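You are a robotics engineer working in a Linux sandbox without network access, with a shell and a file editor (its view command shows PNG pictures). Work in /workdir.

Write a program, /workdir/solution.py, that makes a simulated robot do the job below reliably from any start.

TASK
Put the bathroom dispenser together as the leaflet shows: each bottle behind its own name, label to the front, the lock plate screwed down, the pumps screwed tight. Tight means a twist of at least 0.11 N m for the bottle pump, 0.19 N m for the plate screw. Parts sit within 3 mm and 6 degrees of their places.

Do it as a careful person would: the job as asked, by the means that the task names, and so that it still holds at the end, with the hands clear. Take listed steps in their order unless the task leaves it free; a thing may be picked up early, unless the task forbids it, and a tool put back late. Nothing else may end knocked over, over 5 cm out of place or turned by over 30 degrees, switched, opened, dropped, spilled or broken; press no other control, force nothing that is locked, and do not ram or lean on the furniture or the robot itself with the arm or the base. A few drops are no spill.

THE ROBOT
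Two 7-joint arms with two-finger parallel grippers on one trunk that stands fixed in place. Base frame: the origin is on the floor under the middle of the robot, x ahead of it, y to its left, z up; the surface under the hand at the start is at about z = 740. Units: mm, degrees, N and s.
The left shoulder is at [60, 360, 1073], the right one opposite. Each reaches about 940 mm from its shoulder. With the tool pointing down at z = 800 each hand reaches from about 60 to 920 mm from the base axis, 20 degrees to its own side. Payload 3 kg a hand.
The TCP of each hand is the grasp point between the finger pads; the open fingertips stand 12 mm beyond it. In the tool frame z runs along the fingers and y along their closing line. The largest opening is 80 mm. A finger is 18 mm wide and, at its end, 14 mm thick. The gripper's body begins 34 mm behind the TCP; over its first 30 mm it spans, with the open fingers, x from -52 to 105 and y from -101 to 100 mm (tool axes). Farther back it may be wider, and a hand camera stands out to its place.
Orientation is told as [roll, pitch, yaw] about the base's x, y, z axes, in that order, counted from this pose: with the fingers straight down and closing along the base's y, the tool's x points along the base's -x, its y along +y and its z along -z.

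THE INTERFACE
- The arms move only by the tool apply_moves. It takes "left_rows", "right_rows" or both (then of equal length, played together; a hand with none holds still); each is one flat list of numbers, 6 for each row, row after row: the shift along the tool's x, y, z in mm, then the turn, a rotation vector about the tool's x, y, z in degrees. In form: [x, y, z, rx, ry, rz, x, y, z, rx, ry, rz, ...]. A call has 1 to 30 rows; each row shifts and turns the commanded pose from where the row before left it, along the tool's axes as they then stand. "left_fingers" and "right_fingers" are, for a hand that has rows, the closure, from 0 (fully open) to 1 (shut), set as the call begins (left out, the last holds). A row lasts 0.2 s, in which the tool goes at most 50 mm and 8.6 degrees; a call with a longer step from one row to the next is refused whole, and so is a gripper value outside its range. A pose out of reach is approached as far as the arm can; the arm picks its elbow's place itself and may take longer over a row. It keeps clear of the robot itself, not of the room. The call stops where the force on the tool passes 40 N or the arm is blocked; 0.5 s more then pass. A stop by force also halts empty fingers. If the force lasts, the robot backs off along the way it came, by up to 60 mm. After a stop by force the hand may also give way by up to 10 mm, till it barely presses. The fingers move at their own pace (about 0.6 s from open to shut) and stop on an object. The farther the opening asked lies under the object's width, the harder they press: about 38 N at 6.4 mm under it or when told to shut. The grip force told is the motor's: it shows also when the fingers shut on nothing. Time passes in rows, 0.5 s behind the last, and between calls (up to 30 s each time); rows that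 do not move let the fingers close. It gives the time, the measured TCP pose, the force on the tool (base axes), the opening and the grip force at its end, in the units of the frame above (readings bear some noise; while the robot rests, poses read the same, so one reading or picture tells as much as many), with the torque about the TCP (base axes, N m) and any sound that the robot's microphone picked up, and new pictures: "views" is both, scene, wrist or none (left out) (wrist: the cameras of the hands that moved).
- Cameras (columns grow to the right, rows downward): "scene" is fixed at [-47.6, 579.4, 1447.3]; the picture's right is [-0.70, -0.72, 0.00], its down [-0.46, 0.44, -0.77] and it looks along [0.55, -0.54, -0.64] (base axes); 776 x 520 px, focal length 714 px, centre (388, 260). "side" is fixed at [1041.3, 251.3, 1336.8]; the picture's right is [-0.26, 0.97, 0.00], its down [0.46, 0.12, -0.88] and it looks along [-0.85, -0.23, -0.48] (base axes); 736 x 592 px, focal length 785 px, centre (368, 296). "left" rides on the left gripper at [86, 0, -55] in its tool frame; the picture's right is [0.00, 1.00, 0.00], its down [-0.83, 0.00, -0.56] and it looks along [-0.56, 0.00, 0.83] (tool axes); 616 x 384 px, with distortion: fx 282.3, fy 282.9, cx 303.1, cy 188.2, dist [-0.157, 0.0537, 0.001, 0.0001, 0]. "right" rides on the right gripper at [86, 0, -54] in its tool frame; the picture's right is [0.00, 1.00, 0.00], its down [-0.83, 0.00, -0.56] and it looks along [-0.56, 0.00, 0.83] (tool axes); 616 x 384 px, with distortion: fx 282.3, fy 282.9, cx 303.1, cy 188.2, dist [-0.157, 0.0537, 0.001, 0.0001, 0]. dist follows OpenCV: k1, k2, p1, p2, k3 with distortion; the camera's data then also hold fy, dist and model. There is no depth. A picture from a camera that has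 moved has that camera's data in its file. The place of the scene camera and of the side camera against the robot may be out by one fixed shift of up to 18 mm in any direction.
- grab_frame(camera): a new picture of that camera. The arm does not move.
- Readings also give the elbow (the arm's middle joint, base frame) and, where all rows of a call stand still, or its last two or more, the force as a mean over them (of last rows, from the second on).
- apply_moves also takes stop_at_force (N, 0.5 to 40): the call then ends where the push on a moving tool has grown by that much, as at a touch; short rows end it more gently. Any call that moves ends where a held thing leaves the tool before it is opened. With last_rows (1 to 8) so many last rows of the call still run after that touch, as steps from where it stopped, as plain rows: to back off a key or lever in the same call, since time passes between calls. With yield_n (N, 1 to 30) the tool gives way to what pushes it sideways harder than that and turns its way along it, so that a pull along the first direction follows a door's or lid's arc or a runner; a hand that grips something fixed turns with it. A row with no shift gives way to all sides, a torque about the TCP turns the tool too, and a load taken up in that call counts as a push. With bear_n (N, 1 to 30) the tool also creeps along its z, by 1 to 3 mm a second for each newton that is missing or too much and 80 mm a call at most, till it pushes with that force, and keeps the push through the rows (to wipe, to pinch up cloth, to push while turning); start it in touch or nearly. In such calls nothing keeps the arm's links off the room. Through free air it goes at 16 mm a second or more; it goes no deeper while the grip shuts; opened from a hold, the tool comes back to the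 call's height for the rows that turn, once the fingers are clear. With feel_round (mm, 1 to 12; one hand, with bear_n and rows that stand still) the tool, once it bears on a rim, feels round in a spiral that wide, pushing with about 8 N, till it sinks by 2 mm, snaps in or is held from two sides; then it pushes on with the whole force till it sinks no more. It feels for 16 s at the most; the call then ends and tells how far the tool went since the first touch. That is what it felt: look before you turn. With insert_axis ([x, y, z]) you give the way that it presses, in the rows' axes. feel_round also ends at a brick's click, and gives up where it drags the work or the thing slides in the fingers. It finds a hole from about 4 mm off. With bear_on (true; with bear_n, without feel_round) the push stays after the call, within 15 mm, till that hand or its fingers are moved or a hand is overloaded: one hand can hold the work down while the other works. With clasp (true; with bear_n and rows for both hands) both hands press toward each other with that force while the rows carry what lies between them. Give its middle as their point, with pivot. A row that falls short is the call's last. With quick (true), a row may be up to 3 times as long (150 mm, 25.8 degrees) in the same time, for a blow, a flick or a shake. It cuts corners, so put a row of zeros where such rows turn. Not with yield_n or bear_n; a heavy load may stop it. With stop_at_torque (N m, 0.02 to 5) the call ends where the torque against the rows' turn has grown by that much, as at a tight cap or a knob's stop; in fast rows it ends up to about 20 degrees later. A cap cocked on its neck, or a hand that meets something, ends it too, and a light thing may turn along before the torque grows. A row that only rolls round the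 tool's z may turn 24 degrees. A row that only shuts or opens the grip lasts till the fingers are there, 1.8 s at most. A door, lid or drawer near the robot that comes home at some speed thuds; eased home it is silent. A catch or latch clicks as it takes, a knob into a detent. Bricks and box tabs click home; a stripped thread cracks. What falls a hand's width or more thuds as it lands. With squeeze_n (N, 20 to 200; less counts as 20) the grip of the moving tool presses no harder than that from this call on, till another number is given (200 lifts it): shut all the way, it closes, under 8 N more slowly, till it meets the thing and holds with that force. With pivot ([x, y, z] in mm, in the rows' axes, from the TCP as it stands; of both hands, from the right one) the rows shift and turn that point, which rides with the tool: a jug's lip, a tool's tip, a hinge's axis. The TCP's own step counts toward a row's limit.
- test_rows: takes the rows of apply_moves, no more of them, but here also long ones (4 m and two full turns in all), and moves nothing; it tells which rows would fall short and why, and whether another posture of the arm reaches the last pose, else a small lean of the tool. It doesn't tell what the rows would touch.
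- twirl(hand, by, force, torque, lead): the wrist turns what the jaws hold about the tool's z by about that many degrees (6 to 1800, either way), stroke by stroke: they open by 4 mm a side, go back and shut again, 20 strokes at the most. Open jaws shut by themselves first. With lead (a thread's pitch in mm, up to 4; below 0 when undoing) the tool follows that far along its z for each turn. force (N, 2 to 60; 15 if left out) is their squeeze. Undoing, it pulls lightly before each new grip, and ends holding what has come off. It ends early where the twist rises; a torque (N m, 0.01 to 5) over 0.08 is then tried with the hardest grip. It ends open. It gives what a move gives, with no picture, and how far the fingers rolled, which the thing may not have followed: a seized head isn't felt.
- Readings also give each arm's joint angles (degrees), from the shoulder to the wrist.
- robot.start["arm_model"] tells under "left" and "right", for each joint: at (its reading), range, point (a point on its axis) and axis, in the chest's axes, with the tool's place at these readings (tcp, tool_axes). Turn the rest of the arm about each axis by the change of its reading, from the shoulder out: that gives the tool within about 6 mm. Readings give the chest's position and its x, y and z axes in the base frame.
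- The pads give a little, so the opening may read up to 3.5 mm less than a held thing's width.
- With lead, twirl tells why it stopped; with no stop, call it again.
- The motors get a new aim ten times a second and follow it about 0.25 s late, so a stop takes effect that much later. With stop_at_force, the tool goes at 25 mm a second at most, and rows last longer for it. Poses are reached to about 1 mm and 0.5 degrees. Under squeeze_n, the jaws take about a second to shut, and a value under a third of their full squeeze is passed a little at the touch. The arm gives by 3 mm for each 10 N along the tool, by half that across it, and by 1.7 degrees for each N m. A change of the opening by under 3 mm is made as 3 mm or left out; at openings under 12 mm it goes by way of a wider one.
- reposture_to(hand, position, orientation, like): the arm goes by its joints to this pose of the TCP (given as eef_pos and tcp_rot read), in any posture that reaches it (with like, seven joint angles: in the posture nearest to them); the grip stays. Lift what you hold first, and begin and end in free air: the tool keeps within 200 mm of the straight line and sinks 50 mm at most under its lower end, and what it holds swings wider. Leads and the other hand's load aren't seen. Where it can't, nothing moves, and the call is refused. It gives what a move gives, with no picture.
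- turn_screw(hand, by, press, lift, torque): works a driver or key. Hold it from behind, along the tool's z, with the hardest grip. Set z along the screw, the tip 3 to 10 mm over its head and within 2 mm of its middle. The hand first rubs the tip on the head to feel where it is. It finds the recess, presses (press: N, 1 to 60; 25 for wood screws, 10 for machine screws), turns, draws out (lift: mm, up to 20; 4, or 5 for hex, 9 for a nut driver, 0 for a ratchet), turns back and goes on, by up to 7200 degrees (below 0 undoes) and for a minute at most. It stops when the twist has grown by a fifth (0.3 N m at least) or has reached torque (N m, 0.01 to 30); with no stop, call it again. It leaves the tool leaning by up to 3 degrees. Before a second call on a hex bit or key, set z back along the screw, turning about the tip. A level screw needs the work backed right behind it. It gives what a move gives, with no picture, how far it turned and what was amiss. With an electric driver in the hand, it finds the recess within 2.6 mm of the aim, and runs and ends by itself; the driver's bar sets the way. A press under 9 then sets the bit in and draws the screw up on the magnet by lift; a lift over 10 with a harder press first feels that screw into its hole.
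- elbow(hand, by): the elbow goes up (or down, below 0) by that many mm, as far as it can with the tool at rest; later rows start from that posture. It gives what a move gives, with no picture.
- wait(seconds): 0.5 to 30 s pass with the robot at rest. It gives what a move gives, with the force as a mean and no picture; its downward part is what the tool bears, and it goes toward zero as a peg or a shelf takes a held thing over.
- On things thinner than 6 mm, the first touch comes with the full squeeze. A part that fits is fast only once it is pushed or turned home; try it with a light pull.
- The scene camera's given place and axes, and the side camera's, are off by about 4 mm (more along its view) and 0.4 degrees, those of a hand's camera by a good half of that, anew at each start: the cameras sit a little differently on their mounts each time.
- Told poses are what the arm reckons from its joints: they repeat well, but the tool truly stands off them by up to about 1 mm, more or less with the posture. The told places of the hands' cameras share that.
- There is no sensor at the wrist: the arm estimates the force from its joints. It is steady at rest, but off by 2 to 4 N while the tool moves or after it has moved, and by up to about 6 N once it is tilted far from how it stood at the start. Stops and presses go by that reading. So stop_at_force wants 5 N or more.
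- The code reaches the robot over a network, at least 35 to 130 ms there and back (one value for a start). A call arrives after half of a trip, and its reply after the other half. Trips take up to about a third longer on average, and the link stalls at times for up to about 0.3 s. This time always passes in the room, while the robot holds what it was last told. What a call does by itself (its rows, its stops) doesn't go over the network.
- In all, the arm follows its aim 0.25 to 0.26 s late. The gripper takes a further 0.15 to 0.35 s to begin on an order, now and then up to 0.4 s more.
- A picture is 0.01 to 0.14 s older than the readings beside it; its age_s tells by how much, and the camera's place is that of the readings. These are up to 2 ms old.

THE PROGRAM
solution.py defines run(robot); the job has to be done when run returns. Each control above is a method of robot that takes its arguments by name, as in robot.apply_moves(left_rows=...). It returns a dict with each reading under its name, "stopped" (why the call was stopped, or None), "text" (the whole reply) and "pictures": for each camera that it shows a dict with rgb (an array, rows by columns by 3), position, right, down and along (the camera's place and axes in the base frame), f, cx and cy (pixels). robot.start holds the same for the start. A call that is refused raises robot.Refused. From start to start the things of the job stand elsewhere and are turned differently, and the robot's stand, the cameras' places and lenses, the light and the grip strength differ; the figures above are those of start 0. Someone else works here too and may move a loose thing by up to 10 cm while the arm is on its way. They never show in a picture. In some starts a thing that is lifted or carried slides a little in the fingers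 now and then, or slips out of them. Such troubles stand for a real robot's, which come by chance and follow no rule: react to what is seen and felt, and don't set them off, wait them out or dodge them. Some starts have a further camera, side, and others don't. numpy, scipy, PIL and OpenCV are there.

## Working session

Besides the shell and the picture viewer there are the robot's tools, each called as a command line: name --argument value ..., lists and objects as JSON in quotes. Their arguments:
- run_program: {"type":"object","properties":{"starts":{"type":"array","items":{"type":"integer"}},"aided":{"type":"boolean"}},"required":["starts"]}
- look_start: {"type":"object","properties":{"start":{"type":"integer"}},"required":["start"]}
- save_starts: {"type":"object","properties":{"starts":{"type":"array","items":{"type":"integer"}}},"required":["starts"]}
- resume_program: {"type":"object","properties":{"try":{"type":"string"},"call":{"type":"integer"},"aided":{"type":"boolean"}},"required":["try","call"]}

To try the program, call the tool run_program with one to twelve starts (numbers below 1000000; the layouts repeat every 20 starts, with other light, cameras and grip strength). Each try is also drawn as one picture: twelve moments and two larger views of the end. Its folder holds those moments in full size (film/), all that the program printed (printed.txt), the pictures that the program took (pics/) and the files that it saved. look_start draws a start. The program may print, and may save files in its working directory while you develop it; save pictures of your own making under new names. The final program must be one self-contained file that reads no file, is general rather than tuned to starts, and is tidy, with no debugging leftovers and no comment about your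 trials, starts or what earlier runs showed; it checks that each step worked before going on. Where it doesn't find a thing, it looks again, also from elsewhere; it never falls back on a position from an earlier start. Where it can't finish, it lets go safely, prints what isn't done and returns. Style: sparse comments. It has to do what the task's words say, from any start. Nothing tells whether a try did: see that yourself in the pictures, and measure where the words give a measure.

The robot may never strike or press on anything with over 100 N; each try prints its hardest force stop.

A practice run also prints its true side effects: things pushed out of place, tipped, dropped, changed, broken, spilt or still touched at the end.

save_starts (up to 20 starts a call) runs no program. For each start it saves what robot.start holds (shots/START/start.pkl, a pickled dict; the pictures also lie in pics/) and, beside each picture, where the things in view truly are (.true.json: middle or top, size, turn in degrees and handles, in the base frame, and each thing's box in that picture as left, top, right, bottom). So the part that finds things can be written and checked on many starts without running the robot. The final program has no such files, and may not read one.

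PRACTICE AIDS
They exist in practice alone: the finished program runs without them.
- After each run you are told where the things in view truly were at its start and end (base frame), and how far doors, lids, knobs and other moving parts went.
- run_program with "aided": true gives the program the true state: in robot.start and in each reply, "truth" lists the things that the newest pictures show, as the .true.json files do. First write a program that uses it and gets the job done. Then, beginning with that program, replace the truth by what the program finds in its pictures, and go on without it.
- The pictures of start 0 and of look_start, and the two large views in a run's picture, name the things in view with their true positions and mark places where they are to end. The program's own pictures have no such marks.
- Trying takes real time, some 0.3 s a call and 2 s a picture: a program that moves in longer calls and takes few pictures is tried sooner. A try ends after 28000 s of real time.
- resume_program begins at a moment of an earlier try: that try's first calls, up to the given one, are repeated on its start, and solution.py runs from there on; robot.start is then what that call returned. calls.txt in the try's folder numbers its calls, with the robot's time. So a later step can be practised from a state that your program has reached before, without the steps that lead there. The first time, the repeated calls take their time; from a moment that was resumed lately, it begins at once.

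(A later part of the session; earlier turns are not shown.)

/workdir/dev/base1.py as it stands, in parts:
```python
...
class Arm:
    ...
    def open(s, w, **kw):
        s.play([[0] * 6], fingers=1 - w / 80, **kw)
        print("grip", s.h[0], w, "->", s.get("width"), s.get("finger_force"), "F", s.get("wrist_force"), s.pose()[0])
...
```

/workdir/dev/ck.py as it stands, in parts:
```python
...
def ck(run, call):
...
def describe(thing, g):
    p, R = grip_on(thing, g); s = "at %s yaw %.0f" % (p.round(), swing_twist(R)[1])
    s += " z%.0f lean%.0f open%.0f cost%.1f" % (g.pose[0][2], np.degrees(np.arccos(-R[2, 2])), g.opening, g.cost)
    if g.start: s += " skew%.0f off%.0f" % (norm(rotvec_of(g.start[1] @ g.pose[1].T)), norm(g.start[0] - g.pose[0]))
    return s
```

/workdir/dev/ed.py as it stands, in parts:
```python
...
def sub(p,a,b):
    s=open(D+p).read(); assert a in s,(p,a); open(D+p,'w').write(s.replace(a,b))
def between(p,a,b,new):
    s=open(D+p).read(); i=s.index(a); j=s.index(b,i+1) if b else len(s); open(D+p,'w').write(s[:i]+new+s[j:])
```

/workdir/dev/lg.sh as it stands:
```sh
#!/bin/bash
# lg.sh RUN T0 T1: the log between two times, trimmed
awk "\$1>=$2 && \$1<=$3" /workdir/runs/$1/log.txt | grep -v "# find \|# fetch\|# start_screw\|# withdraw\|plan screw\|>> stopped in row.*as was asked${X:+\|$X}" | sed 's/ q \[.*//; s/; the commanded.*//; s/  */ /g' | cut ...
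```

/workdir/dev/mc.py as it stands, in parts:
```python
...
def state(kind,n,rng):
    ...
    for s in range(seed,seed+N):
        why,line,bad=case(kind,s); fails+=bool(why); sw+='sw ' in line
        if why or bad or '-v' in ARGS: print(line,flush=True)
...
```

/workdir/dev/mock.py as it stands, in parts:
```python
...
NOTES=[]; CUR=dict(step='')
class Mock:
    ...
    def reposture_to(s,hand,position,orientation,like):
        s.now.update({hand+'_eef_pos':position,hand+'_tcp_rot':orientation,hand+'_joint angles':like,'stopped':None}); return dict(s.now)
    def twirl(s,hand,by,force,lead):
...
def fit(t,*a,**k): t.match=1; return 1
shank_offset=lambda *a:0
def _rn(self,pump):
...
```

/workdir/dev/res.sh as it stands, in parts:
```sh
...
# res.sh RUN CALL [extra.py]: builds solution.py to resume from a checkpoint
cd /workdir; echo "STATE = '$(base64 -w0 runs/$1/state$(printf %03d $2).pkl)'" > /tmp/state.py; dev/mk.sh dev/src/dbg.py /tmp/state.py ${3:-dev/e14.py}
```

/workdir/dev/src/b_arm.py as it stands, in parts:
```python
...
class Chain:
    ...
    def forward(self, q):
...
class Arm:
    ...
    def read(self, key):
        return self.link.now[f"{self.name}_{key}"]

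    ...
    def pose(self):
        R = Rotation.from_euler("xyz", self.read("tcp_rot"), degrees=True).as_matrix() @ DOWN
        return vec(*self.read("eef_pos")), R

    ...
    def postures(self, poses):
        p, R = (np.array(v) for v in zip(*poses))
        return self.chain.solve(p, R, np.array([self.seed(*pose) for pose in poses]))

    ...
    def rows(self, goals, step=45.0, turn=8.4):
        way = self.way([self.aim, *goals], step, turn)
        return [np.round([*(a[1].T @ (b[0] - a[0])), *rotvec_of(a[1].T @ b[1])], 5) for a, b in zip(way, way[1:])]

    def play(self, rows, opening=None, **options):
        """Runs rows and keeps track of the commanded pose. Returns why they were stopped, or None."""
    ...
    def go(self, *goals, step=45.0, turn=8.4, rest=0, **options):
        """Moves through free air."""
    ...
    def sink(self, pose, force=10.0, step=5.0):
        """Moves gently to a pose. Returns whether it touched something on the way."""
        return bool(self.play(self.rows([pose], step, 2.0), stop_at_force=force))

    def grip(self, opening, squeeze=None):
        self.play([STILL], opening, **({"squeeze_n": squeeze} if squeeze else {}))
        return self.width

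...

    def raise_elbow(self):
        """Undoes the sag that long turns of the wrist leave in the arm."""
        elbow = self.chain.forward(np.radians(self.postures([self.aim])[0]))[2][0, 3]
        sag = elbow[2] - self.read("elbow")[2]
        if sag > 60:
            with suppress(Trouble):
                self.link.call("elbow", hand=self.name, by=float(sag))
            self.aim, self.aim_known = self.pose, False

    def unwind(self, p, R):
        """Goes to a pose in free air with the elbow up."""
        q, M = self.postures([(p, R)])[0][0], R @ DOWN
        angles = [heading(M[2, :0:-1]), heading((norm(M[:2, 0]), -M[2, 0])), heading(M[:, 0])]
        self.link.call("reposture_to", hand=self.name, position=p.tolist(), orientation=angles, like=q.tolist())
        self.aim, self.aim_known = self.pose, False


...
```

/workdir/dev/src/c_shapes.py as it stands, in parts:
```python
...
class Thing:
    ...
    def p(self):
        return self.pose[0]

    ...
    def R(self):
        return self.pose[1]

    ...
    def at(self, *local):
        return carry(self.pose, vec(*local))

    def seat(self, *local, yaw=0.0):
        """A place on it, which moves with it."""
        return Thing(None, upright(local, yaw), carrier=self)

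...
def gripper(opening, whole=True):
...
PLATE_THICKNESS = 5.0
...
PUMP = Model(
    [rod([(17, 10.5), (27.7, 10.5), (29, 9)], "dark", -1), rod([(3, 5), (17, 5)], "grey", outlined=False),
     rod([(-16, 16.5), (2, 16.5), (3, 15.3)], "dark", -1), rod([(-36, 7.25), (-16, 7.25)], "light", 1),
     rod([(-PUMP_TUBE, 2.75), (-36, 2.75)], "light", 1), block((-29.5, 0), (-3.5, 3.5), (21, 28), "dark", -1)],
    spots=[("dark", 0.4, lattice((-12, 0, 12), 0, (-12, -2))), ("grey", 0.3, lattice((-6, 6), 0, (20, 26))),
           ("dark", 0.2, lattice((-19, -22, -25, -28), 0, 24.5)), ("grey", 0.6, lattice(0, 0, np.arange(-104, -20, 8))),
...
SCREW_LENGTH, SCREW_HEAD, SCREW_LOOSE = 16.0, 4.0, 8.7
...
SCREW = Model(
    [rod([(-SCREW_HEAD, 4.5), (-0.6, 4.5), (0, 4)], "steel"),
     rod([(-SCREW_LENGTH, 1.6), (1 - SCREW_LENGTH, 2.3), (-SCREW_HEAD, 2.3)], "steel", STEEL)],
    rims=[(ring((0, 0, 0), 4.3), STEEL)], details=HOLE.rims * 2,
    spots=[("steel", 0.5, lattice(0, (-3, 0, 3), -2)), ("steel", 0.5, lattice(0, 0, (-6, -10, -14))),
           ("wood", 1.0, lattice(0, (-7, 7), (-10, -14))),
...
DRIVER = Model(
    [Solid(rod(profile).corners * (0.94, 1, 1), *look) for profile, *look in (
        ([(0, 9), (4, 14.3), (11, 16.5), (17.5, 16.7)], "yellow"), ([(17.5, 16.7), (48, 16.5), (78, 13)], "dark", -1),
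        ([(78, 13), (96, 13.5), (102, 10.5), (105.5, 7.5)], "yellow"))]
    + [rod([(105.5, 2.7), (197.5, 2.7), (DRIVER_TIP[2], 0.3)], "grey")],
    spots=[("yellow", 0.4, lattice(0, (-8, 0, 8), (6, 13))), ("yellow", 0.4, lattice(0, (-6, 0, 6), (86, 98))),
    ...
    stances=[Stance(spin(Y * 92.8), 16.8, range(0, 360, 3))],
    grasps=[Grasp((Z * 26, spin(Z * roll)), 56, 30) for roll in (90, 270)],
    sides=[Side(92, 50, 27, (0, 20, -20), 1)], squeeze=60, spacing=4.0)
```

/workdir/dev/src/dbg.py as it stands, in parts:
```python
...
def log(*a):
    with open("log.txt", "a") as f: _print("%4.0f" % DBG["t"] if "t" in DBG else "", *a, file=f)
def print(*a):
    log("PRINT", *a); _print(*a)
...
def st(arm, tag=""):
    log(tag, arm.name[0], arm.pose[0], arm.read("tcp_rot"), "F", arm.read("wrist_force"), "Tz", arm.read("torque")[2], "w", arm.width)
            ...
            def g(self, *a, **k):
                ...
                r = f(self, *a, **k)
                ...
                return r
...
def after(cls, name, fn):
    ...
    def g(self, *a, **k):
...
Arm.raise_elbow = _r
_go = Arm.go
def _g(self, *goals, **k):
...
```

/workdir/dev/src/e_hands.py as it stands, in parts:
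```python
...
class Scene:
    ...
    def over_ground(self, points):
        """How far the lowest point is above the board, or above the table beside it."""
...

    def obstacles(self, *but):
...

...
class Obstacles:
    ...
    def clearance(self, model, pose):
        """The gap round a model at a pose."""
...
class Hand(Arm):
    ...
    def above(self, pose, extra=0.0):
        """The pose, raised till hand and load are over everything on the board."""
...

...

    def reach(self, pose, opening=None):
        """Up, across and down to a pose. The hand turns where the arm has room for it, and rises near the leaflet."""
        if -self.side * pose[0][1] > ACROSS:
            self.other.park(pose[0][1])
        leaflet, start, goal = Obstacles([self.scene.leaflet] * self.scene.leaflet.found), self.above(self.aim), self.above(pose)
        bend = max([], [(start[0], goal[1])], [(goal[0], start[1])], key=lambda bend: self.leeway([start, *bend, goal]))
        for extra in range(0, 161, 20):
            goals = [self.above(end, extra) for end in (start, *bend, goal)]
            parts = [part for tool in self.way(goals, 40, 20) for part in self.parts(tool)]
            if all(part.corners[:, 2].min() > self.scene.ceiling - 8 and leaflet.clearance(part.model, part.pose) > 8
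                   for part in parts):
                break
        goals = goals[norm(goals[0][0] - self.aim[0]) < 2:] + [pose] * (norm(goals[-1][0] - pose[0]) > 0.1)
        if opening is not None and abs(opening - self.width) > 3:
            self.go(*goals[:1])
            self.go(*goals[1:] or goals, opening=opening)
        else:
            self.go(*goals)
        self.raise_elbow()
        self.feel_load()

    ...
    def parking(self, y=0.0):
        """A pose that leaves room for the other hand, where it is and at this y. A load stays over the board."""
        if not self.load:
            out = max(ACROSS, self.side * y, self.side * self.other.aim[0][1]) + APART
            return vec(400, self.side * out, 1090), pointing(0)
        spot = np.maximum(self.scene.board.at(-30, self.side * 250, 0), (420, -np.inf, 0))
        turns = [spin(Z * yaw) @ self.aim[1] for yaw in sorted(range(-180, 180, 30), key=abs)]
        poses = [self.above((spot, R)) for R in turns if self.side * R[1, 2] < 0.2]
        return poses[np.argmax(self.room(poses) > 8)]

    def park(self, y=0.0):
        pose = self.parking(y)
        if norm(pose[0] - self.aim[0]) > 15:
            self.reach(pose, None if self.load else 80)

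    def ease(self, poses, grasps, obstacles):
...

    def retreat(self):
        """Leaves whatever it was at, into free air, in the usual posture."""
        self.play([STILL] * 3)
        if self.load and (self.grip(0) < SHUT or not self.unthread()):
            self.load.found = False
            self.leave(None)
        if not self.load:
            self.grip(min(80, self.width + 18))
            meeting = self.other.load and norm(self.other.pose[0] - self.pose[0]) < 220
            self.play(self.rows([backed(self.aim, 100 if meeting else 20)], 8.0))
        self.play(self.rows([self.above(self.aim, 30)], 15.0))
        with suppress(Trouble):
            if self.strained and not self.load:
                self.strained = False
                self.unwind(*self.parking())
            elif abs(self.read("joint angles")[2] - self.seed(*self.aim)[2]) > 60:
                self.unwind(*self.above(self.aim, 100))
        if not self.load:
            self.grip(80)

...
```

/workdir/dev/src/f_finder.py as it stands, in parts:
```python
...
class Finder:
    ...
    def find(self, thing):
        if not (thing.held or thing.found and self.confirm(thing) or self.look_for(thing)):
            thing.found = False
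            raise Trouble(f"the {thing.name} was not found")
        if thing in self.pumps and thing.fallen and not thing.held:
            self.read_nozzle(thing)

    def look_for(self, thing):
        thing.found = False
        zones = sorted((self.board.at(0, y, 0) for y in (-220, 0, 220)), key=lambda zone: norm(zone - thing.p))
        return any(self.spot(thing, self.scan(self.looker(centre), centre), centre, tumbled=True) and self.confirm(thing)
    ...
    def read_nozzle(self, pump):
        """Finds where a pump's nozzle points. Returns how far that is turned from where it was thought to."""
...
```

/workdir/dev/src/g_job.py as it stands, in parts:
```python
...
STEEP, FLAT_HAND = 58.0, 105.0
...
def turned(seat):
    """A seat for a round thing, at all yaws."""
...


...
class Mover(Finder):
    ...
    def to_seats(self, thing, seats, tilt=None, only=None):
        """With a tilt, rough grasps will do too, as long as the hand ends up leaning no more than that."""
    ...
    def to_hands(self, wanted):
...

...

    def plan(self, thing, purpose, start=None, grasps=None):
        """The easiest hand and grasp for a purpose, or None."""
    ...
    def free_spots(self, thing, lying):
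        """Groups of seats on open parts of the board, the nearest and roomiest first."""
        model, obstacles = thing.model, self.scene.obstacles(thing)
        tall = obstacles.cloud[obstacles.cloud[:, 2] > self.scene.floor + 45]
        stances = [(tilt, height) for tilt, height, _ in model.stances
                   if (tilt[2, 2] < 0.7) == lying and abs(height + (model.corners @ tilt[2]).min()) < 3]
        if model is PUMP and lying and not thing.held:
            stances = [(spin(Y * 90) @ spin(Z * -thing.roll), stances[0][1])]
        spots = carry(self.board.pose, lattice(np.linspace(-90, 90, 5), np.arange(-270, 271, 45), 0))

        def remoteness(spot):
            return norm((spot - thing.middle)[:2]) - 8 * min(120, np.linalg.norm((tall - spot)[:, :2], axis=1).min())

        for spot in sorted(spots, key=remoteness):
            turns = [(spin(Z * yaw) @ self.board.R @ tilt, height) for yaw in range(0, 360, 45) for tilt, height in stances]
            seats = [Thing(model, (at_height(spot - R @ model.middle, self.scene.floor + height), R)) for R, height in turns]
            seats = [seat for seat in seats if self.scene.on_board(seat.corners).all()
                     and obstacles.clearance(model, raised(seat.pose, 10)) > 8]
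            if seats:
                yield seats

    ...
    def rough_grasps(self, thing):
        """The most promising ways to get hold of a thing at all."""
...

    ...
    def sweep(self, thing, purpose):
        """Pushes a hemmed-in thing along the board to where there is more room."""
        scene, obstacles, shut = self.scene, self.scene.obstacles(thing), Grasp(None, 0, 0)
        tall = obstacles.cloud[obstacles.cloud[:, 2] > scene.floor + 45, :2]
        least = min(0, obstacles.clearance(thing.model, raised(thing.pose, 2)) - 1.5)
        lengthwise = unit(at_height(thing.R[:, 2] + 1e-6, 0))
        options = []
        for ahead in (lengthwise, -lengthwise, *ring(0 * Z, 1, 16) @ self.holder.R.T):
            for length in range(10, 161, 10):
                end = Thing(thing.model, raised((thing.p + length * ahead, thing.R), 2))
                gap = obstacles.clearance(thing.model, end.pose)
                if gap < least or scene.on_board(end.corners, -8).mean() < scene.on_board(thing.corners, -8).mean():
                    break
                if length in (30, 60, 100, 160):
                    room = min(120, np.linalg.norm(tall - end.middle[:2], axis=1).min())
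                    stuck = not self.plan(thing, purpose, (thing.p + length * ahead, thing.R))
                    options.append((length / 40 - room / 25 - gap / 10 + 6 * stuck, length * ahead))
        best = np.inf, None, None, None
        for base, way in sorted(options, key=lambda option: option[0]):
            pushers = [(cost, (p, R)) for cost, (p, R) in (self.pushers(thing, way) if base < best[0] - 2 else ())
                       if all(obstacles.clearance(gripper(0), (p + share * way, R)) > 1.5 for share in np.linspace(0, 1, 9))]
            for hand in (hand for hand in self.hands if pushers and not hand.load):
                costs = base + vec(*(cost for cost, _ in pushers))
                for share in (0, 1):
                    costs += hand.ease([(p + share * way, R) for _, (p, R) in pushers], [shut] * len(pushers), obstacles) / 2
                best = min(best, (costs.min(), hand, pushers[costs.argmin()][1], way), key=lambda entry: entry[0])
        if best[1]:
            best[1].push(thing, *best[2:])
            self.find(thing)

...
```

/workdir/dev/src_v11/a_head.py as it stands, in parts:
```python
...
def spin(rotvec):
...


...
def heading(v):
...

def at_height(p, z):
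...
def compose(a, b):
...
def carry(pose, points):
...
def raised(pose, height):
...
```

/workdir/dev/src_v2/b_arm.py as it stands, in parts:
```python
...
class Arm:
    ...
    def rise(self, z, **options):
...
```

```bash
cd /workdir; cat > dev/t43.py <<'E'
exec(open('/workdir/dev/ck.py').read())
job=ck('051_start72',549); t=job.driver; t.found=True; sc=job.scene
purpose=job.to_hands(dict.fromkeys(job.hands[:1], DRIVER.grasps))
t0=time.time(); G=job.rough_grasps(t); print(len(G),time.time()-t0)
print([describe(t,g) for g in G[:3]])
for stops in itertools.islice(job.free_spots(t,t.tipped),14):
    print([( (s.middle-job.board.p)[:2].round().tolist(), round(heading(s.R[:,2])), bool(job.plan(t,purpose,s.pose)), bool(job.plan(t, job.to_seats(t,[s],STEEP),grasps=G))) for s in stops])
print(time.time()-t0)
s=stops[0]; g=G[0]; p=compose(s.pose,g.pose); print(p[0],sc.over_ground(carry(p,gripper(g.opening).corners)), g.rough)
E
python3 dev/t43.py
```

```text
50 66.91971325874329
['at [ 398. -122.  766.] yaw 128 z182 lean47 open70 cost2.0 skew20 off21', 'at [ 399. -128.  766.] yaw 128 z176 lean47 open70 cost2.0 skew20 off21', 'at [ 401. -133.  766.] yaw 128 z170 lean47 open70 cost2.0 skew20 off21']
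[([-90.0, -45.0], 90, True, False), ([-90.0, -45.0], -90, True, False)]
[([-45.0, -45.0], 45, False, False), ([-45.0, -45.0], -135, True, False)]
[([-45.0, -0.0], 45, False, False), ([-45.0, -0.0], -135, True, False)]
[([-90.0, -90.0], -90, False, False)]
[([-45.0, 225.0], 90, True, False), ([-45.0, 225.0], 135, False, False), ([-45.0, 225.0], -90, True, False), ([-45.0, 225.0], -45, True, False)]
[([-45.0, 180.0], 135, True, False), ([-45.0, 180.0], -45, True, False)]
[([-0.0, 270.0], 0, True, False), ([-0.0, 270.0], -180, False, False)]
[([-0.0, 225.0], 0, False, False), ([-0.0, 225.0], 45, True, False), ([-0.0, 225.0], 90, True, False), ([-0.0, 225.0], 135, True, False), ([-0.0, 225.0], -180, False, False), ([-0.0, 225.0], -135, True, False), ([-0.0, 225.0], -90, True, False), ([-0.0, 225.0], -45, True, False)]
[([45.0, 225.0], 45, True, False), ([45.0, 225.0], 135, True, False), ([45.0, 225.0], -135, False, False), ([45.0, 225.0], -45, True, False)]
[([-45.0, -135.0], 135, False, False), ([-45.0, -135.0], -45, False, False)]
[([-0.0, 180.0], 0, False, False), ([-0.0, 180.0], 45, False, False), ([-0.0, 180.0], -180, True, False), ([-0.0, 180.0], -135, False, False)]
[([0.0, -180.0], -180, False, False)]
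[([45.0, 180.0], 45, False, False), ([45.0, 180.0], -135, False, False)]
[([-45.0, -180.0], 135, False, False), ([-45.0, -180.0], -45, False, False)]
96.04323935508728
[ 324.72 -224.56  765.89] -13.348933589141438 True
```

```bash
cd /workdir; python3 - <<'E'
exec(open('/workdir/dev/ed.py').read())
sub('g_job.py','''        if model is PUMP and lying and not thing.held:
            stances = [(spin(Y * 90) @ spin(Z * -thing.roll), stances[0][1])]
''','''        if model in (PUMP, DRIVER) and lying and not thing.held:
            stances = [(spin(Y * np.degrees(np.arccos(tilt[2, 2]))) @ spin(Z * -thing.roll), height) for tilt, height in stances[:1]]
''')
E
sed -n '/^class Thing/,/^def turn\|^def rectangle\|^def gripper/p' dev/src/c_shapes.py | head -120; sed -n '/^PUMP_/,/^SCREW_/p' dev/src/c_shapes.py | head -50
```

```text
class Thing:
    """A model at a pose. The pose is kept in the frame of the hand or thing that carries it, if any."""

    def __init__(self, model, pose, name="", found=True, carrier=None):
        self.model, self.local, self.name, self.found, self.carrier = model, pose, name, found, carrier
        self.match, self.doubted, self.phantoms = 0.0, None, []

    @property
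    def pose(self):
        return compose(self.carrier.pose, self.local) if self.carrier else self.local

    @pose.setter
    def pose(self, pose):
        self.local = compose(inverse(self.carrier.pose), pose) if self.carrier else pose

    def pass_to(self, carrier):
        pose, self.carrier = self.pose, carrier
        self.pose = pose

    @property
    def held(self):
        return isinstance(self.carrier, Arm)

    @property
    def crosswise(self):
        return self.held and self.carrier.grasp.rough

    def rides_on(self, other):
        return isinstance(self.carrier, Thing) and (self.carrier is other or self.carrier.rides_on(other))

    @property
    def p(self):
        return self.pose[0]

    @property
    def R(self):
        return self.pose[1]

    @property
    def yaw(self):
        return heading(self.R[:, 0])

    @property
    def roll(self):
        """The way down, as an angle about its own axis."""
        return heading(self.R.T @ -Z)

    @property
    def lies(self):
        return abs(self.R[2, 2]) < 0.7

    @property
    def fallen(self):
        """Whether it has to be stood up before it can be used."""
        return self.crosswise if self.held else bool(self.R[2, 2] < 0.9)

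    @property
    def tipped(self):
        """Whether it rests on its side, and is to be gripped across."""
        return bool(self.fallen and self.model.sides)

    @property
    def middle(self):
        return carry(self.pose, self.model.middle)

    @property
    def corners(self):
        return carry(self.pose, self.model.corners)

    @property
    def marks(self):
        """A few points all over it."""
        cloud = self.model.cloud
        return carry(self.pose, cloud[np.linspace(0, len(cloud) - 1, 40).astype(int)])

    @property
    def suspect(self):
        """Whether it is at a place where a closer look has missed it before."""
        return any(norm(self.middle - phantom) < 8 for phantom in self.phantoms)

    @property
    def doubles(self):
        poses = [] if self.carrier else [compose(self.pose, double) for double in self.model.doubles]
        return [pose for pose in poses if self.lies or pose[1][2, 2] > 0]

    def at(self, *local):
        return carry(self.pose, vec(*local))

    def seat(self, *local, yaw=0.0):
        """A place on it, which moves with it."""
        return Thing(None, upright(local, yaw), carrier=self)

    def contains(self, points, depth):
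        local = carry(inverse(self.pose), points)
        return any(solid.distance(local).min() < -depth for solid in self.model.solids)

    def hides(self, origin, points, grow=0.0):
        back = inverse(self.pose)
        origin, points = carry(back, origin), carry(back, points)
        return np.any([solid.crossed(origin, points, grow=grow) for solid in self.model.solids], axis=0)


def rectangle(half_x, half_y, z):
PUMP_STANDING, PUMP_LOOSE, PUMP_TIGHT = 3.0, 9.5, 3.0
PUMP_TUBE = 108.0
PUMP_PITCH, PUMP_TURNS = 3.0, 2
NOZZLE = Model([block((-29.5, -10), (-3.5, 3.5), (21, 28))])
PUMP = Model(
    [rod([(17, 10.5), (27.7, 10.5), (29, 9)], "dark", -1), rod([(3, 5), (17, 5)], "grey", outlined=False),
     rod([(-16, 16.5), (2, 16.5), (3, 15.3)], "dark", -1), rod([(-36, 7.25), (-16, 7.25)], "light", 1),
     rod([(-PUMP_TUBE, 2.75), (-36, 2.75)], "light", 1), block((-29.5, 0), (-3.5, 3.5), (21, 28), "dark", -1)],
    spots=[("dark", 0.4, lattice((-12, 0, 12), 0, (-12, -2))), ("grey", 0.3, lattice((-6, 6), 0, (20, 26))),
           ("dark", 0.2, lattice((-19, -22, -25, -28), 0, 24.5)), ("grey", 0.6, lattice(0, 0, np.arange(-104, -20, 8))),
           ("grey", -0.4, lattice((-9, 9), 0, np.arange(-104, -40, 16))), ("dark", -0.5, lattice((-24, 24), 0, (-12, -2)))],
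    stances=[Stance(spin(Y * 90) @ spin(Z * roll), 16.5, range(0, 360, 3)) for roll in (115, -115)],
    grasps=from_above([(0, 0, 0)], (0, 180, 20, 200, -20, 160), 50, 33)
    + [Grasp((0 * Z, spin(Y * lean) @ pointing(yaw)), 50, 33, lean / 8) for lean in (15, 25) for yaw in (0, 180)],
    sides=[Side(-5, 50, 33, (45, 35, 55, 0), 3)],
    squeeze=30, spacing=4.0, standing=ROUND, in_hand=(FIRM, SLID), rolls=(0, 115, 230))

# A screw's origin is the top of its head.
SCREW_LENGTH, SCREW_HEAD, SCREW_LOOSE = 16.0, 4.0, 8.7
```

```bash
cd /workdir; cp -r dev/src dev/src_v12; python3 - <<'E'
exec(open('/workdir/dev/ed.py').read())
sub('b_arm.py','''    def raise_elbow(self):''','''    @property
    def wound(self):
        """How far the upper arm or the forearm has rolled away from the usual posture."""
        return np.abs(self.postures([self.aim])[0][0] - self.read("joint angles"))[[2, 4]].max()

    def hoist(self, height):
        """Lifts the hand and lets it tilt, so that the wrist comes away from its limits."""
        q, (p, R) = np.radians(self.read("joint angles")), self.pose
        tip, _, points, axes = (part[0] for part in self.chain.forward(q[None]))
        moves = np.cross(axes, tip - points)
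        wrist = (np.clip(q, self.chain.low + 0.07, self.chain.high - 0.07) - q)[4:]
        turns = np.concatenate([np.linalg.pinv(moves[:4].T) @ (Z * height - wrist @ moves[4:]), wrist])
        self.play(self.rows([(p + Z * height, spin(np.degrees(turns @ axes)) @ R)], 8.0))

    def raise_elbow(self):''')
sub('b_arm.py','''        return bool(self.play(self.rows([pose], step, 2.0), stop_at_force=force))''','''        *rows, last = self.rows([pose], step, 2.0)
        return bool(self.play(rows + [last / 2] * 2, stop_at_force=force))''')
sub('e_hands.py','''    def reach(self, pose, opening=None):
        """Up, across''','''    def reach(self, pose, opening=None):
        if not self.load and self.wound > 95:
            self.park()
        self.travel(pose, opening)
        self.raise_elbow()

    def travel(self, pose, opening):
        """Up, across''')
sub('e_hands.py','''            self.go(*goals)
        self.raise_elbow()
''','''            self.go(*goals)
''')
sub('e_hands.py','''            self.reach(pose, None if self.load else 80)
''','''            self.travel(pose, None if self.load else 80)
        if not self.load and self.wound > 60:
            with suppress(Trouble):
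                self.unwind(*pose)
''')
between('e_hands.py','''        self.play(self.rows([self.above(self.aim, 30)], 15.0))''','''        if not self.load:
            self.grip(80)''','''        with suppress(Trouble):
            if self.rise(30) and (self.strained or self.wound > 60) and self.rise(60):
                self.unwind(*self.above(self.aim, 100) if self.load else self.parking())
        self.strained = False
''')
sub('e_hands.py','''    def retreat(self):''','''    def rise(self, extra):
        """Goes up till it is this far over everything. Returns whether it got there."""
        for _ in range(12):
            top = self.above(self.aim, extra)
            if top[0][2] < self.aim[0][2] + 5:
                return True
            if self.strained:
                self.hoist(min(30, top[0][2] - self.aim[0][2]))
            elif self.play(self.rows([top], 15.0)) and not self.strained:
                break
        return False

    def retreat(self):''')
s=open('dev/src/dbg.py').read()
s=s.replace('_go = Arm.go','''_uw = Arm.unwind
def _u(self, *a):
    q = self.read("joint angles"); _uw(self, *a); log("@ unwind", self.name, np.round(q), "->", np.round(self.read("joint angles")), np.round(self.pose[0]))
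Arm.unwind = _u
after(Arm, "hoist", lambda h, r, *a: st(h, "hoist"))
_go = Arm.go''',1)
open('dev/src/dbg.py','w').write(s)
E
grep -n "def park" -A12 dev/src/e_hands.py | tail -13; grep -n "def retreat" -A22 dev/src/e_hands.py; sed -n 56,58p dev/src/dbg.py; sed -n 119,125p dev/src/dbg.py; cat dev/res.sh
```

```text
276:    def park(self, y=0.0):
277-        pose = self.parking(y)
278-        if norm(pose[0] - self.aim[0]) > 15:
279-            self.travel(pose, None if self.load else 80)
280-        if not self.load and self.wound > 60:
281-            with suppress(Trouble):
282-                self.unwind(*pose)
283-
284-    def ease(self, poses, grasps, obstacles):
285-        """What it costs to come down to each pose, open for its grasp; infinite where that can't be done."""
286-        costs, fair = np.full(len(poses), np.inf), {}
287-        for i, ((p, R), grasp) in enumerate(zip(poses, grasps)):
288-            across, wrist = -self.side * p[1], p - WRIST_BACK * R[:, 2]
448:    def retreat(self):
449-        """Leaves whatever it was at, into free air, in the usual posture."""
450-        self.play([STILL] * 3)
451-        if self.load and (self.grip(0) < SHUT or not self.unthread()):
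452-            self.load.found = False
453-            self.leave(None)
454-        if not self.load:
455-            self.grip(min(80, self.width + 18))
456-            meeting = self.other.load and norm(self.other.pose[0] - self.pose[0]) < 220
457-            self.play(self.rows([backed(self.aim, 100 if meeting else 20)], 8.0))
458-        with suppress(Trouble):
459-            if self.rise(30) and (self.strained or self.wound > 60) and self.rise(60):
460-                self.unwind(*self.above(self.aim, 100) if self.load else self.parking())
461-        self.strained = False
462-        if not self.load:
463-            self.grip(80)
464-
465-    def close_on(self, thing, grasp):
466-        off = self.pose[1].T @ (grip_on(thing, grasp)[0] - self.pose[0])
467-        width = self.grip(0, thing.model.squeeze)
468-        if not (3 < width < grasp.opening - 5 if grasp.start else grasp.width - 4.5 < width < grasp.width + 2):
469-            self.grip(grasp.opening)
470-            thing.found = thing.held or thing.model is not SCREW
def st(arm, tag=""):
    log(tag, arm.name[0], arm.pose[0], arm.read("tcp_rot"), "F", arm.read("wrist_force"), "Tz", arm.read("torque")[2], "w", arm.width)
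def traced(cls, *names, state=False):
def after(cls, name, fn):
    f = getattr(cls, name)
    def g(self, *a, **k):
        r = f(self, *a, **k); fn(self, r, *a); return r
    setattr(cls, name, g)
after(Job, "feel_head", lambda j, r, h, s, y: log("proud %.1f" % r, vs_truth(s)))
after(Job, "turn_pump", lambda j, r, h, p, a: log("@ stroke", h.name[0], "%.0f left %.0f" % (a, j.to_turn[p]), r if r is None else "twist %.2f" % r))
#!/bin/bash
# res.sh RUN CALL [extra.py]: builds solution.py to resume from a checkpoint
cd /workdir; echo "STATE = '$(base64 -w0 runs/$1/state$(printf %03d $2).pkl)'" > /tmp/state.py; dev/mk.sh dev/src/dbg.py /tmp/state.py ${3:-dev/e14.py}
```

```bash
cd /workdir; python3 - <<'E'
exec(open('/workdir/dev/ed.py').read())
sub('g_job.py','''            for length in range(10, 161, 10):''','''            for length in range(10, 251, 10):''')
sub('g_job.py','''                if length in (30, 60, 100, 160):''','''                if length in (30, 60, 100, 160, 250):''')
sub('g_job.py','''options.append((length / 40 - room / 25 - gap / 10 + 6 * stuck, length * ahead))''','''options.append((length / 60 - room / 20 - gap / 10 + 7 * stuck, length * ahead))''')
E
sed -i 's/why,line,bad=case(kind,s);/why,line,bad=case(kind,s); line=line.replace("hand hits screw","hs");/' dev/mc.py
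(nohup python3 dev/mc.py screw 40 0 -v > mc/screw.txt 2>&1 &) ; (nohup python3 dev/mock.py 0 4 9 17 > mc/mock.txt 2>&1 &); dev/res.sh 051_start72 549
```

```text
2800 solution.py
```

resume_program --try "051_start72" --call 549 --aided true

```text
start 72: the program ran to its end; ended at 1266 s after 236 calls; force stops 0; side effects: bathset driver is still touched; picture: runs/052_start72/film.png
truly, at the start (base frame, mm): shampoo dispenser bottle middle [353.0, 200.0, 817.0], turned -90.0 degrees; shower gel dispenser bottle middle [498.0, 190.0, 817.0], turned -90.0 degrees; lotion dispenser bottle middle [427.0, 87.0, 817.0], turned -136.0 degrees; lock plate middle [408.0, -100.0, 764.0], turned -90.0 degrees; bottle pump middle [351.0, -305.0, 823.0], turned -90.0 degrees; bottle pump middle [392.0, -373.0, 764.0], turned -105.0 degrees; bottle pump middle [481.0, -325.0, 823.0], turned -90.0 degrees; plate screw middle [328.0, 45.0, 762.0], turned -90.0 degrees; plate screw middle [328.0, -15.0, 762.0], turned -90.0 degrees; dispenser leaflet middle [685.0, -112.0, 873.0], turned -90.0 degrees; cross screwdriver middle [328.0, -160.0, 765.0], turned -90.0 degrees; dispenser holder middle [513.0, -100.0, 811.0], turned -90.0 degrees; dispenser job board middle [428.0, -100.0, 800.0], turned -90.0 degrees
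truly, at the end (base frame, mm): shampoo dispenser bottle middle [511.0, -29.0, 829.0], turned -90.0 degrees; shower gel dispenser bottle middle [511.0, -100.0, 829.0], turned -90.0 degrees; lotion dispenser bottle middle [511.0, -170.0, 829.0], turned -90.0 degrees; lock plate middle [511.0, -100.0, 875.0], turned -90.0 degrees; bottle pump middle [351.0, -305.0, 823.0], turned -90.0 degrees; bottle pump middle [392.0, -373.0, 764.0], turned -105.0 degrees; bottle pump middle [481.0, -325.0, 823.0], turned -90.0 degrees; plate screw middle [511.0, 22.0, 874.0], turned -153.0 degrees; plate screw middle [511.0, -222.0, 873.0], turned 161.0 degrees; cross screwdriver middle [416.0, -355.0, 995.0], turned -94.0 degrees; dispenser job board middle [428.0, -100.0, 800.0], turned -90.0 degrees; dispenser holder middle [511.0, -100.0, 811.0], turned -90.0 degrees; dispenser leaflet middle [685.0, -112.0, 873.0], turned -90.0 degrees
Could not tighten the right screw: the screwdriver was not gripped well.
Could not tighten the right screw: the screwdriver can't be passed to the left hand.
Could not tighten the right screw: the screwdriver can't be passed to the left hand.
Could not take stock: there is no room to put the screwdriver down.
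Could not tighten the right screw: the screwdriver can't be passed to the left hand.
Could not tighten the right screw: the screwdriver can't be passed to the left hand.
Could not tighten the right screw: the screwdriver can't be passed to the left hand.
Could not take stock: there is no room to put the screwdriver down.
Could not tighten the right screw: the screwdriver can't be passed to the left hand.
Could not tighten the right screw: the screwdriver was not gripped well.
Could not tighten the right screw: the screwdriver can't be passed to the left hand.
Could not take stock: there is no room to put the screwdriver down.
Could not take stock: there is no room to put the screwdriver down.
Could not tighten the right screw: the screwdriver can't be passed to the left hand.
Not done: tighten the right screw 10
```

```bash
cd /workdir; X="settle\| view " W=170 dev/lg.sh 052_start72 0 1075 | head -60; cat mc/mock.txt | cut -c1-250; cut -c1-130 mc/screw.txt | grep "no hand\|fails"
```

```text
 925 fit screwdrive m0.71 v88 [ 472.8 -288.5 779.4] yaw 107.7 tilt 97.0 d [ 0.1 -0. 0. ] 0.0 | err -2.0 -2.1 -1.0 tyaw -165 tilt 65
 925 # shift screwdriver call 551
 925 # pick screwdriver call 551
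 962 fit screwdrive m0.87 v89 [ 472.2 -288.2 779.4] yaw 107.9 tilt 97.0 d [-0.5 0.3 0. ] 0.2 | err -2.9 -1.9 -1.0 tyaw -165 tilt 65
 964 fit screwdrive m0.71 v90 [ 472. -288.3 779.4] yaw 107.6 tilt 97.0 d [-0.3 -0.1 0. ] 0.3 | err -2.6 -1.8 -1.0 tyaw -165 tilt 65
 968 sink -> False r [ 396.6 -123.3 766.1] [0.2, 27.2, 130.3] F [1.3, 2.0, -1.4] Tz -0.13 w 70.0
 969 close_on -> None r [ 396.4 -122.7 767.6] [0.0, 27.3, 129.5] F [0.1, 0.3, 5.3] Tz -0.13 w 5.3
 969 is_caught -> False r [ 396.4 -122.7 767.6] [0.0, 27.3, 129.5] F [0.1, 0.3, 5.3] Tz -0.13 w 5.3
 970 # set_down right call 560
 976 sink -> True r [338.4 -66.6 781.4] [-0.1, 22.6, 90.1] F [1.4, 0.5, -0.1] Tz -0.02 w 5.0
 976 lower -> 14.2 r [338.4 -66.6 781.4] [-0.1, 22.6, 90.1] F [1.4, 0.5, -0.1] Tz -0.02 w 5.0
 992 # spot screwdriver call 571
 992 fit screwdrive m0.58 v91,92,93 [ 342.9 -206.8 766.7] yaw 93.5 tilt 92.8 d [0.8 1.3 0. ] 0.5 | err -8.3 -2.1 -5.3 tyaw 178 tilt 101
 992 fit screwdrive m0.84 v91,92,93 [ 343.3 -205.9 765.8] yaw 91.3 tilt 88.4 d [ -4.9 -1.4 -11.9] 25.5 | err -4.1 -0.9 1.6 tyaw 178 tilt 101
1003 fit screwdrive m0.85 v94 [ 343.3 -205.5 765.8] yaw 91.2 tilt 88.4 d [0.1 0.4 0. ] 0.1 | err -3.9 -0.5 1.6 tyaw 178 tilt 101
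1003 # pick screwdriver call 573
1009 fit screwdrive m0.66 v95 [ 344.6 -205.9 765.8] yaw 91.8 tilt 88.4 d [ 1.3 -0.4 0. ] 0.6 | err -3.5 -1.0 1.6 tyaw 178 tilt 101
1011 fit screwdrive m0.56 v96 [ 344.4 -206.3 765.8] yaw 91.8 tilt 88.4 d [-0.2 -0.4 0. ] 0.0 | err -3.8 -1.4 1.6 tyaw 178 tilt 101
1015 sink -> False r [ 341.5 -114.2 768.8] [0.1, 18.5, 91.9] F [1.3, 0.5, -2.0] Tz -0.2 w 50.2
1016 close_on -> None r [ 341.4 -114.3 768.8] [0.1, 18.5, 91.9] F [1.1, 0.5, -1.9] Tz -0.16 w 23.8
1016 is_caught -> False r [ 341.4 -114.3 768.8] [0.1, 18.5, 91.9] F [1.1, 0.5, -1.9] Tz -0.16 w 23.8
1017 # hand_over screwdriver call 583
1017 low way [ 341.4 -114.3 798.2] [367.5 -62.2 844.6] [367.5 -62.2 982.6] [428.1 -27.2 982.6] [428.1 -27.2 934.6]
1033 fit screwdrive m0.69 v97 [425.3 53.8 988.5] yaw -90.0 tilt 125.4 d [-3. 5.8 2.2] 0.3 HELD | err 1.2 6.6 3.5 tyaw -5 tilt 96
1033 fit screwdrive m0.71 v97 [425.3 53.7 988.5] yaw -90.0 tilt 125.3 d [-3. 5.7 2.1] 0.2 HELD | err 1.3 6.5 3.6 tyaw -5 tilt 96
1033 fit screwdrive m0.72 v97 [425.5 53.1 988.2] yaw -90.0 tilt 125.4 d [-2.8 5.2 7.9] 0.3 HELD | err 1.5 6.0 3.2 tyaw -5 tilt 96
1036 sink -> False l [ 425.1 81.2 1007.8] [-51.8, -21.5, -15.9] F [-1.8, -0.5, 0.1] Tz 0.06 w 55.4
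1037 fit screwdrive m0.72 v98 [424.2 56.3 988.9] yaw -89.8 tilt 124.9 d [-1.1 2.6 0.3] 0.5 HELD | err 0.5 8.6 4.6 tyaw -5 tilt 96
1041 sink -> False l [424.2 34.5 973.7] [-51.8, -21.5, -15.9] F [0.6, -0.8, 0.6] Tz 0.0 w 55.4
1043 PRINT Could not tighten the right screw: the screwdriver was not gripped well.
1052 is_caught -> False r [428.3 -27.8 933.7] [0.3, 55.1, -89.9] F [0.4, 2.2, 0.4] Tz 0.18 w 23.8
1055 # find_load call 602
1056 fit screwdrive m0.43 v99 [ 423.9 50.1 1102. ] yaw -89.1 tilt 131.5 d [ 0. -6.1 8.8] 6.8 HELD | err 1.2 9.7 4.4 tyaw -5 tilt 96
1056 fit screwdrive m0.45 v99 [ 425.2 51.9 1085. ] yaw -88.2 tilt 120.9 d [ 1.3 -4.3 -2.3] 4.1 HELD | err 3.9 0.4 2.6 tyaw -5 tilt 96
1056 fit screwdrive m0.52 v99 [ 424.3 49.3 1113.1] yaw -89.6 tilt 128.1 d [0.4 2.5 2.8] 4.7 HELD | err 0.9 5.0 20.2 tyaw -5 tilt 96
1056 fit screwdrive m0.56 v99 [ 423.8 37.4 1117.2] yaw 56.3 tilt 137.5 d [ 0. 1.3 -2.9] 3.4 HELD | err 1.5 4.5 12.0 tyaw -5 tilt 96
1056 fit screwdrive m0.59 v99 [ 423.7 21.2 1130.8] yaw 60.4 tilt 149.9 d [0. 0.3 0.9] 1.0 HELD | err 1.3 6.1 12.6 tyaw -5 tilt 96
1056 fit screwdrive m0.67 v99 [ 424.2 41.9 1108.4] yaw -87.7 tilt 132.1 d [ 0.3 -1.5 3. ] 1.6 HELD | err 3.1 2.3 10.1 tyaw -5 tilt 96
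1056 fit screwdrive m0.69 v99 [ 424.6 37.9 1104.6] yaw 55.4 tilt 135.4 d [ 0.8 -6.4 5.1] 2.8 HELD | err 3.0 2.3 2.0 tyaw -5 tilt 96
1066 fit holder m0.98 v100 [ 510.8 -100. 749.9] yaw -0.0 tilt 0.0 d [-0.5 0. 0. ] 0.2 | err -0.2 0.0 1.9 tyaw 0 tilt 0
1066 ===== tighten the right screw call 606
1066 # tighten_screw call 606
1066 # take_driver screw call 606
1066 # hand_over screwdriver call 606
1066 PRINT Could not tighten the right screw: the screwdriver can't be passed to the left hand.
1073 is_caught -> False r [ 419.6 -349.7 996.2] [0.3, 55.1, -89.9] F [0.1, 1.3, -1.9] Tz 0.05 w 23.8
   EXC 
  File "/workdir/dev/mock.py", line 111, in <module>
    try: job.assemble()
         ~~~~~~~~~~~~^^
  File "src", line 2608, in assemble
  File "/workdir/dev/mock.py", line 81, in g
    r=f(self,*a); CUR['step']=old; return r
  File "src", line 2459, in tighten_screw
  File "src", line 2412, in locate_bit
  File "src", line 1047, in tip_of
AttributeError: 'Sight' object has no attribute 'shade'

L0 (428, 50) 18s lotion:r4.1 shampo:r2.9 lock p:r0.6 shower:l0.1 screw:r3.4 screw:r4.3 screwd:l0.5
     start_screw: right load hits stands -0; hand_over: hands near 15
src:234: UserWarning: Gimbal lock detected. Setting third angle to zero since it is not possible to uniquely determine all angles.
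   EXC 
  File "/workdir/dev/mock.py", line 111, in <module>
    try: job.assemble()
         ~~~~~~~~~~~~^^
  File "src", line 2608, in assemble
  File "/workdir/dev/mock.py", line 81, in g
    r=f(self,*a); CUR['step']=old; return r
  File "src", line 2459, in tighten_screw
  File "src", line 2412, in locate_bit
  File "src", line 1047, in tip_of
AttributeError: 'Sight' object has no attribute 'shade'

L4 (378, 0) 18s lotion:r0.8 shampo:r2.8 lock p:r0.8 shower:l0.3 screw:r3.8 screw:r5.2 screwd:l0.7
     start_screw: right load hits stands -0; start_screw: right hand hits screw -0; hand_over: hands near 15
   EXC 
  File "/workdir/dev/mock.py", line 111, in <module>
    try: job.assemble()
         ~~~~~~~~~~~~^^
  File "src", line 2608, in assemble
  File "/workdir/dev/mock.py", line 81, in g
    r=f(self,*a); CUR['step']=old; return r
  File "src", line 2459, in tighten_screw
  File "src", line 2412, in locate_bit
  File "src", line 1047, in tip_of
AttributeError: 'Sight' object has no attribute 'shade'

L9 (528, -100) 16s lotion:r0.4 shampo:l0.9 lock p:r0.4 shower:l0.4 screw:r3.4 screw:r7.7 screwd:l1.1
     start_screw: right load hits stands -0; hand_over: hands near 15
   EXC 
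  File "/workdir/dev/mock.py", line 111, in <module>
    try: job.assemble()
         ~~~~~~~~~~~~^^
  File "src", line 2608, in assemble
  File "/workdir/dev/mock.py", line 81, in g
    r=f(self,*a); CUR['step']=old; return r
  File "src", line 2459, in tighten_screw
  File "src", line 2412, in locate_bit
  File "src", line 1047, in tip_of
AttributeError: 'Sight' object has no attribute 'shade'

L17 (578, 0) 25s lotion:l0.3 shampo:l0.0 lock p:r0.0 shower:l5.6 screw:r3.3 screw:r5.1 screwd:l0.7
     seat_bottle: left hand hits lotion bottle -0; start_screw: right load hits stands -0; start_screw: right hand hits screw -3; hand_over: hands near 15
2 L16 [ -42. -257.] yaw 107 sw- sw- sw- sw- 26s no hand can get at the screw 
3 L16 [ 12. -14.] yaw 85 sw sw sw sw 43s no hand can get at the screw right hs -3
4 L14 [ 93. 146.] yaw -176 sw- sw- sw- sw- 25s no hand can get at the screw 
6 L8  [ 73. 145.] yaw -117 sw- sw- sw- sw- 29s no hand can get at the screw 
10 L15 [ 2. 28.] yaw -62 sw sw sw sw 23s no hand can get at the screw right hs -5
14 L3  [-117. -320.] yaw 130 sw- sw- sw- sw- 30s no hand can get at the screw 
19 L11 [ 12. -20.] yaw -27 sw sw sw sw 26s no hand can get at the screw right hs -2
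23 L0  [ -19. -241.] yaw -129 sw- sw- sw- sw- 35s no hand can get at the screw 
31 L10 [35. 93.] yaw 170 sw- sw- sw- sw- 21s no hand can get at the screw 
32 L17 [ 27. -25.] yaw 136 sw- sw- sw- sw- 22s no hand can get at the screw 
33 L17 [ -12. -144.] yaw -33 sw sw- sw- sw- 30s no hand can get at the screw left hs -7
35 L2  [ 60. 156.] yaw 165 sw sw- sw- sw- 28s no hand can get at the screw left hs -5
37 L3  [-100.  146.] yaw -122 sw- sw- sw- sw- 3s no hand can get at the screw 
screw fails 13 of 40 sweeps 18
```

```bash
cd /workdir; python3 - <<'E'
exec(open('/workdir/dev/ed.py').read())
sub('g_job.py','''        if model in (PUMP, DRIVER) and lying and not thing.held:
            stances = [(spin(Y * np.degrees(np.arccos(tilt[2, 2]))) @ spin(Z * -thing.roll), height) for tilt, height in stances[:1]]
''','''        if model is PUMP and lying:
            stances = [(spin(Y * 90) @ spin(Z * -thing.roll), stances[0][1])]
''')
sub('c_shapes.py','''        """The way down, as an angle about its own axis."""
        return heading(self.R.T @ -Z)''','''        """The way down, or the way that the fingers on it point, as an angle about its own axis."""
        return heading(self.local[1][2] if self.held else -self.R[2])''')
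sub('c_shapes.py','''spin(Z * roll)), 56, 30) for''','''spin(Z * roll)), 56, 31.8) for''')
sub('f_finder.py','''            self.read_nozzle(thing)

    def look_for''','''            self.read_nozzle(thing)
        if thing is self.driver and not thing.held:
            thing.pose = thing.p, thing.R @ spin(Z * thing.roll)

    def look_for''')
s=open('dev/mock.py').read()
s=s.replace("shank_offset=lambda","tip_of=lambda g,*a:g\nshank_offset=lambda").replace("        s.now.update({hand+'_eef_pos':position","        NOTES.append('UW'); s.now.update({hand+'_eef_pos':position")
open('dev/mock.py','w').write(s)
E
grep -n "\.roll\b" dev/src/*.py | cut -c1-150; grep -n "as_euler\|from_euler" dev/src/*.py
cat > dev/t44.py <<'E'
import sys; A=sys.argv[1:]; sys.argv=sys.argv[:1]
exec(open('/workdir/dev/mc.py').read())
n=int(A[0]); m,job,t,step=state('screw',n,np.random.default_rng(0))
seats=turned(job.plate.seat(0,122,PLATE_THICKNESS+SCREW_LOOSE)); purpose=job.to_seats(t,seats,FLAT_HAND)
tilt,h,_=SCREW.stances[1]; obs=job.scene.obstacles(t)
for x in range(120,-131,-25):
    row=''
    for y in range(320,-321,-32):
        k=0
        for yaw in range(0,360,40):
            R=spin(Z*yaw)@tilt; pose=(at_height(job.board.at(x,y,0)-R@SCREW.middle,750+h),R)
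            if obs.clearance(SCREW,raised(pose,1))<0: k=-1; break
            k+=bool(job.plan(t,purpose,pose))
        row+=' #' if k<0 else ' %d'%k
    print('%4d'%x,row,flush=True)
E
(timeout 550 python3 dev/t44.py 16 > mc/a.txt &) ; timeout 550 python3 dev/t44.py 3 > mc/b.txt; sleep 5; cat mc/a.txt mc/b.txt
```

```text
dev/src/e_hands.py:57:        roll = thing.roll
dev/src/f_finder.py:188:            thing.pose = thing.p, thing.R @ spin(Z * thing.roll)
dev/src/g_job.py:80:            stances = [(spin(Y * 90) @ spin(Z * -thing.roll), stances[0][1])]
dev/src/g_job.py:460:            hand.roll(turn)
dev/src/g_job.py:466:            hand.roll(STROKE)
dev/src/g_job.py:469:            hand.roll(-STROKE)
dev/src/g_job.py:634:        stopped = hand.roll(angle, 20, bear_n=4, stop_at_torque=0.8)
dev/src/b_arm.py:61:        R = Rotation.from_euler("xyz", self.read("tcp_rot"), degrees=True).as_matrix() @ DOWN
 120  8 6 5 2 1 0 # # # # # # # # # 0 1 0 1 3 4
  95  8 9 7 3 0 0 # # # # # # # # # 0 0 0 0 2 5
  70  8 9 9 4 2 0 # # # # # # # # # 0 0 # 0 0 1
  45  9 9 9 5 0 0 # # # # # # # # # 0 0 # 0 0 1
  20  9 9 9 7 4 1 0 0 0 0 0 0 0 0 0 0 0 0 0 0 1
  -5  9 9 9 9 4 4 1 # 0 0 0 0 0 # 0 0 0 0 0 0 0
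 -30  9 9 9 9 9 7 3 # 1 3 2 3 1 # 1 0 0 0 0 # 0
 -55  9 9 9 9 9 8 7 2 5 6 5 6 4 2 1 0 # 0 0 0 0
 -80  9 9 9 9 9 3 # # 1 # # # 2 2 1 0 # 0 0 0 0
-105  9 9 9 9 9 # # # 0 # # # # # # # 0 0 0 1 0
 120  9 7 5 2 1 0 # # # # # # # # # 0 1 0 1 3 4
  95  9 9 7 3 0 0 # # # # # # # # # 0 0 0 0 2 5
  70  9 9 9 4 2 0 # # # # # # # # # 0 0 # 0 0 1
  45  9 9 9 5 0 0 # # # # # # # # # 0 0 # 0 0 1
  20  9 9 9 7 4 1 0 0 0 0 0 0 0 0 0 0 0 0 0 0 1
  -5  9 9 9 9 4 4 1 # 0 0 0 0 0 # 0 0 0 0 0 0 0
 -30  9 9 9 9 9 7 3 # 1 3 2 3 1 # 1 0 0 0 0 # 0
 -55  9 9 9 9 9 8 7 2 5 6 5 6 4 2 1 0 # 0 0 0 0
 -80  6 8 9 9 9 3 # # 1 # # # 2 2 1 0 # 0 0 0 0
-105  4 5 7 9 9 # # # 0 # # # # # # # 0 0 0 0 0
-130  1 3 5 7 9 3 2 2 5 2 2 2 3 5 3 1 0 0 0 0 0
```

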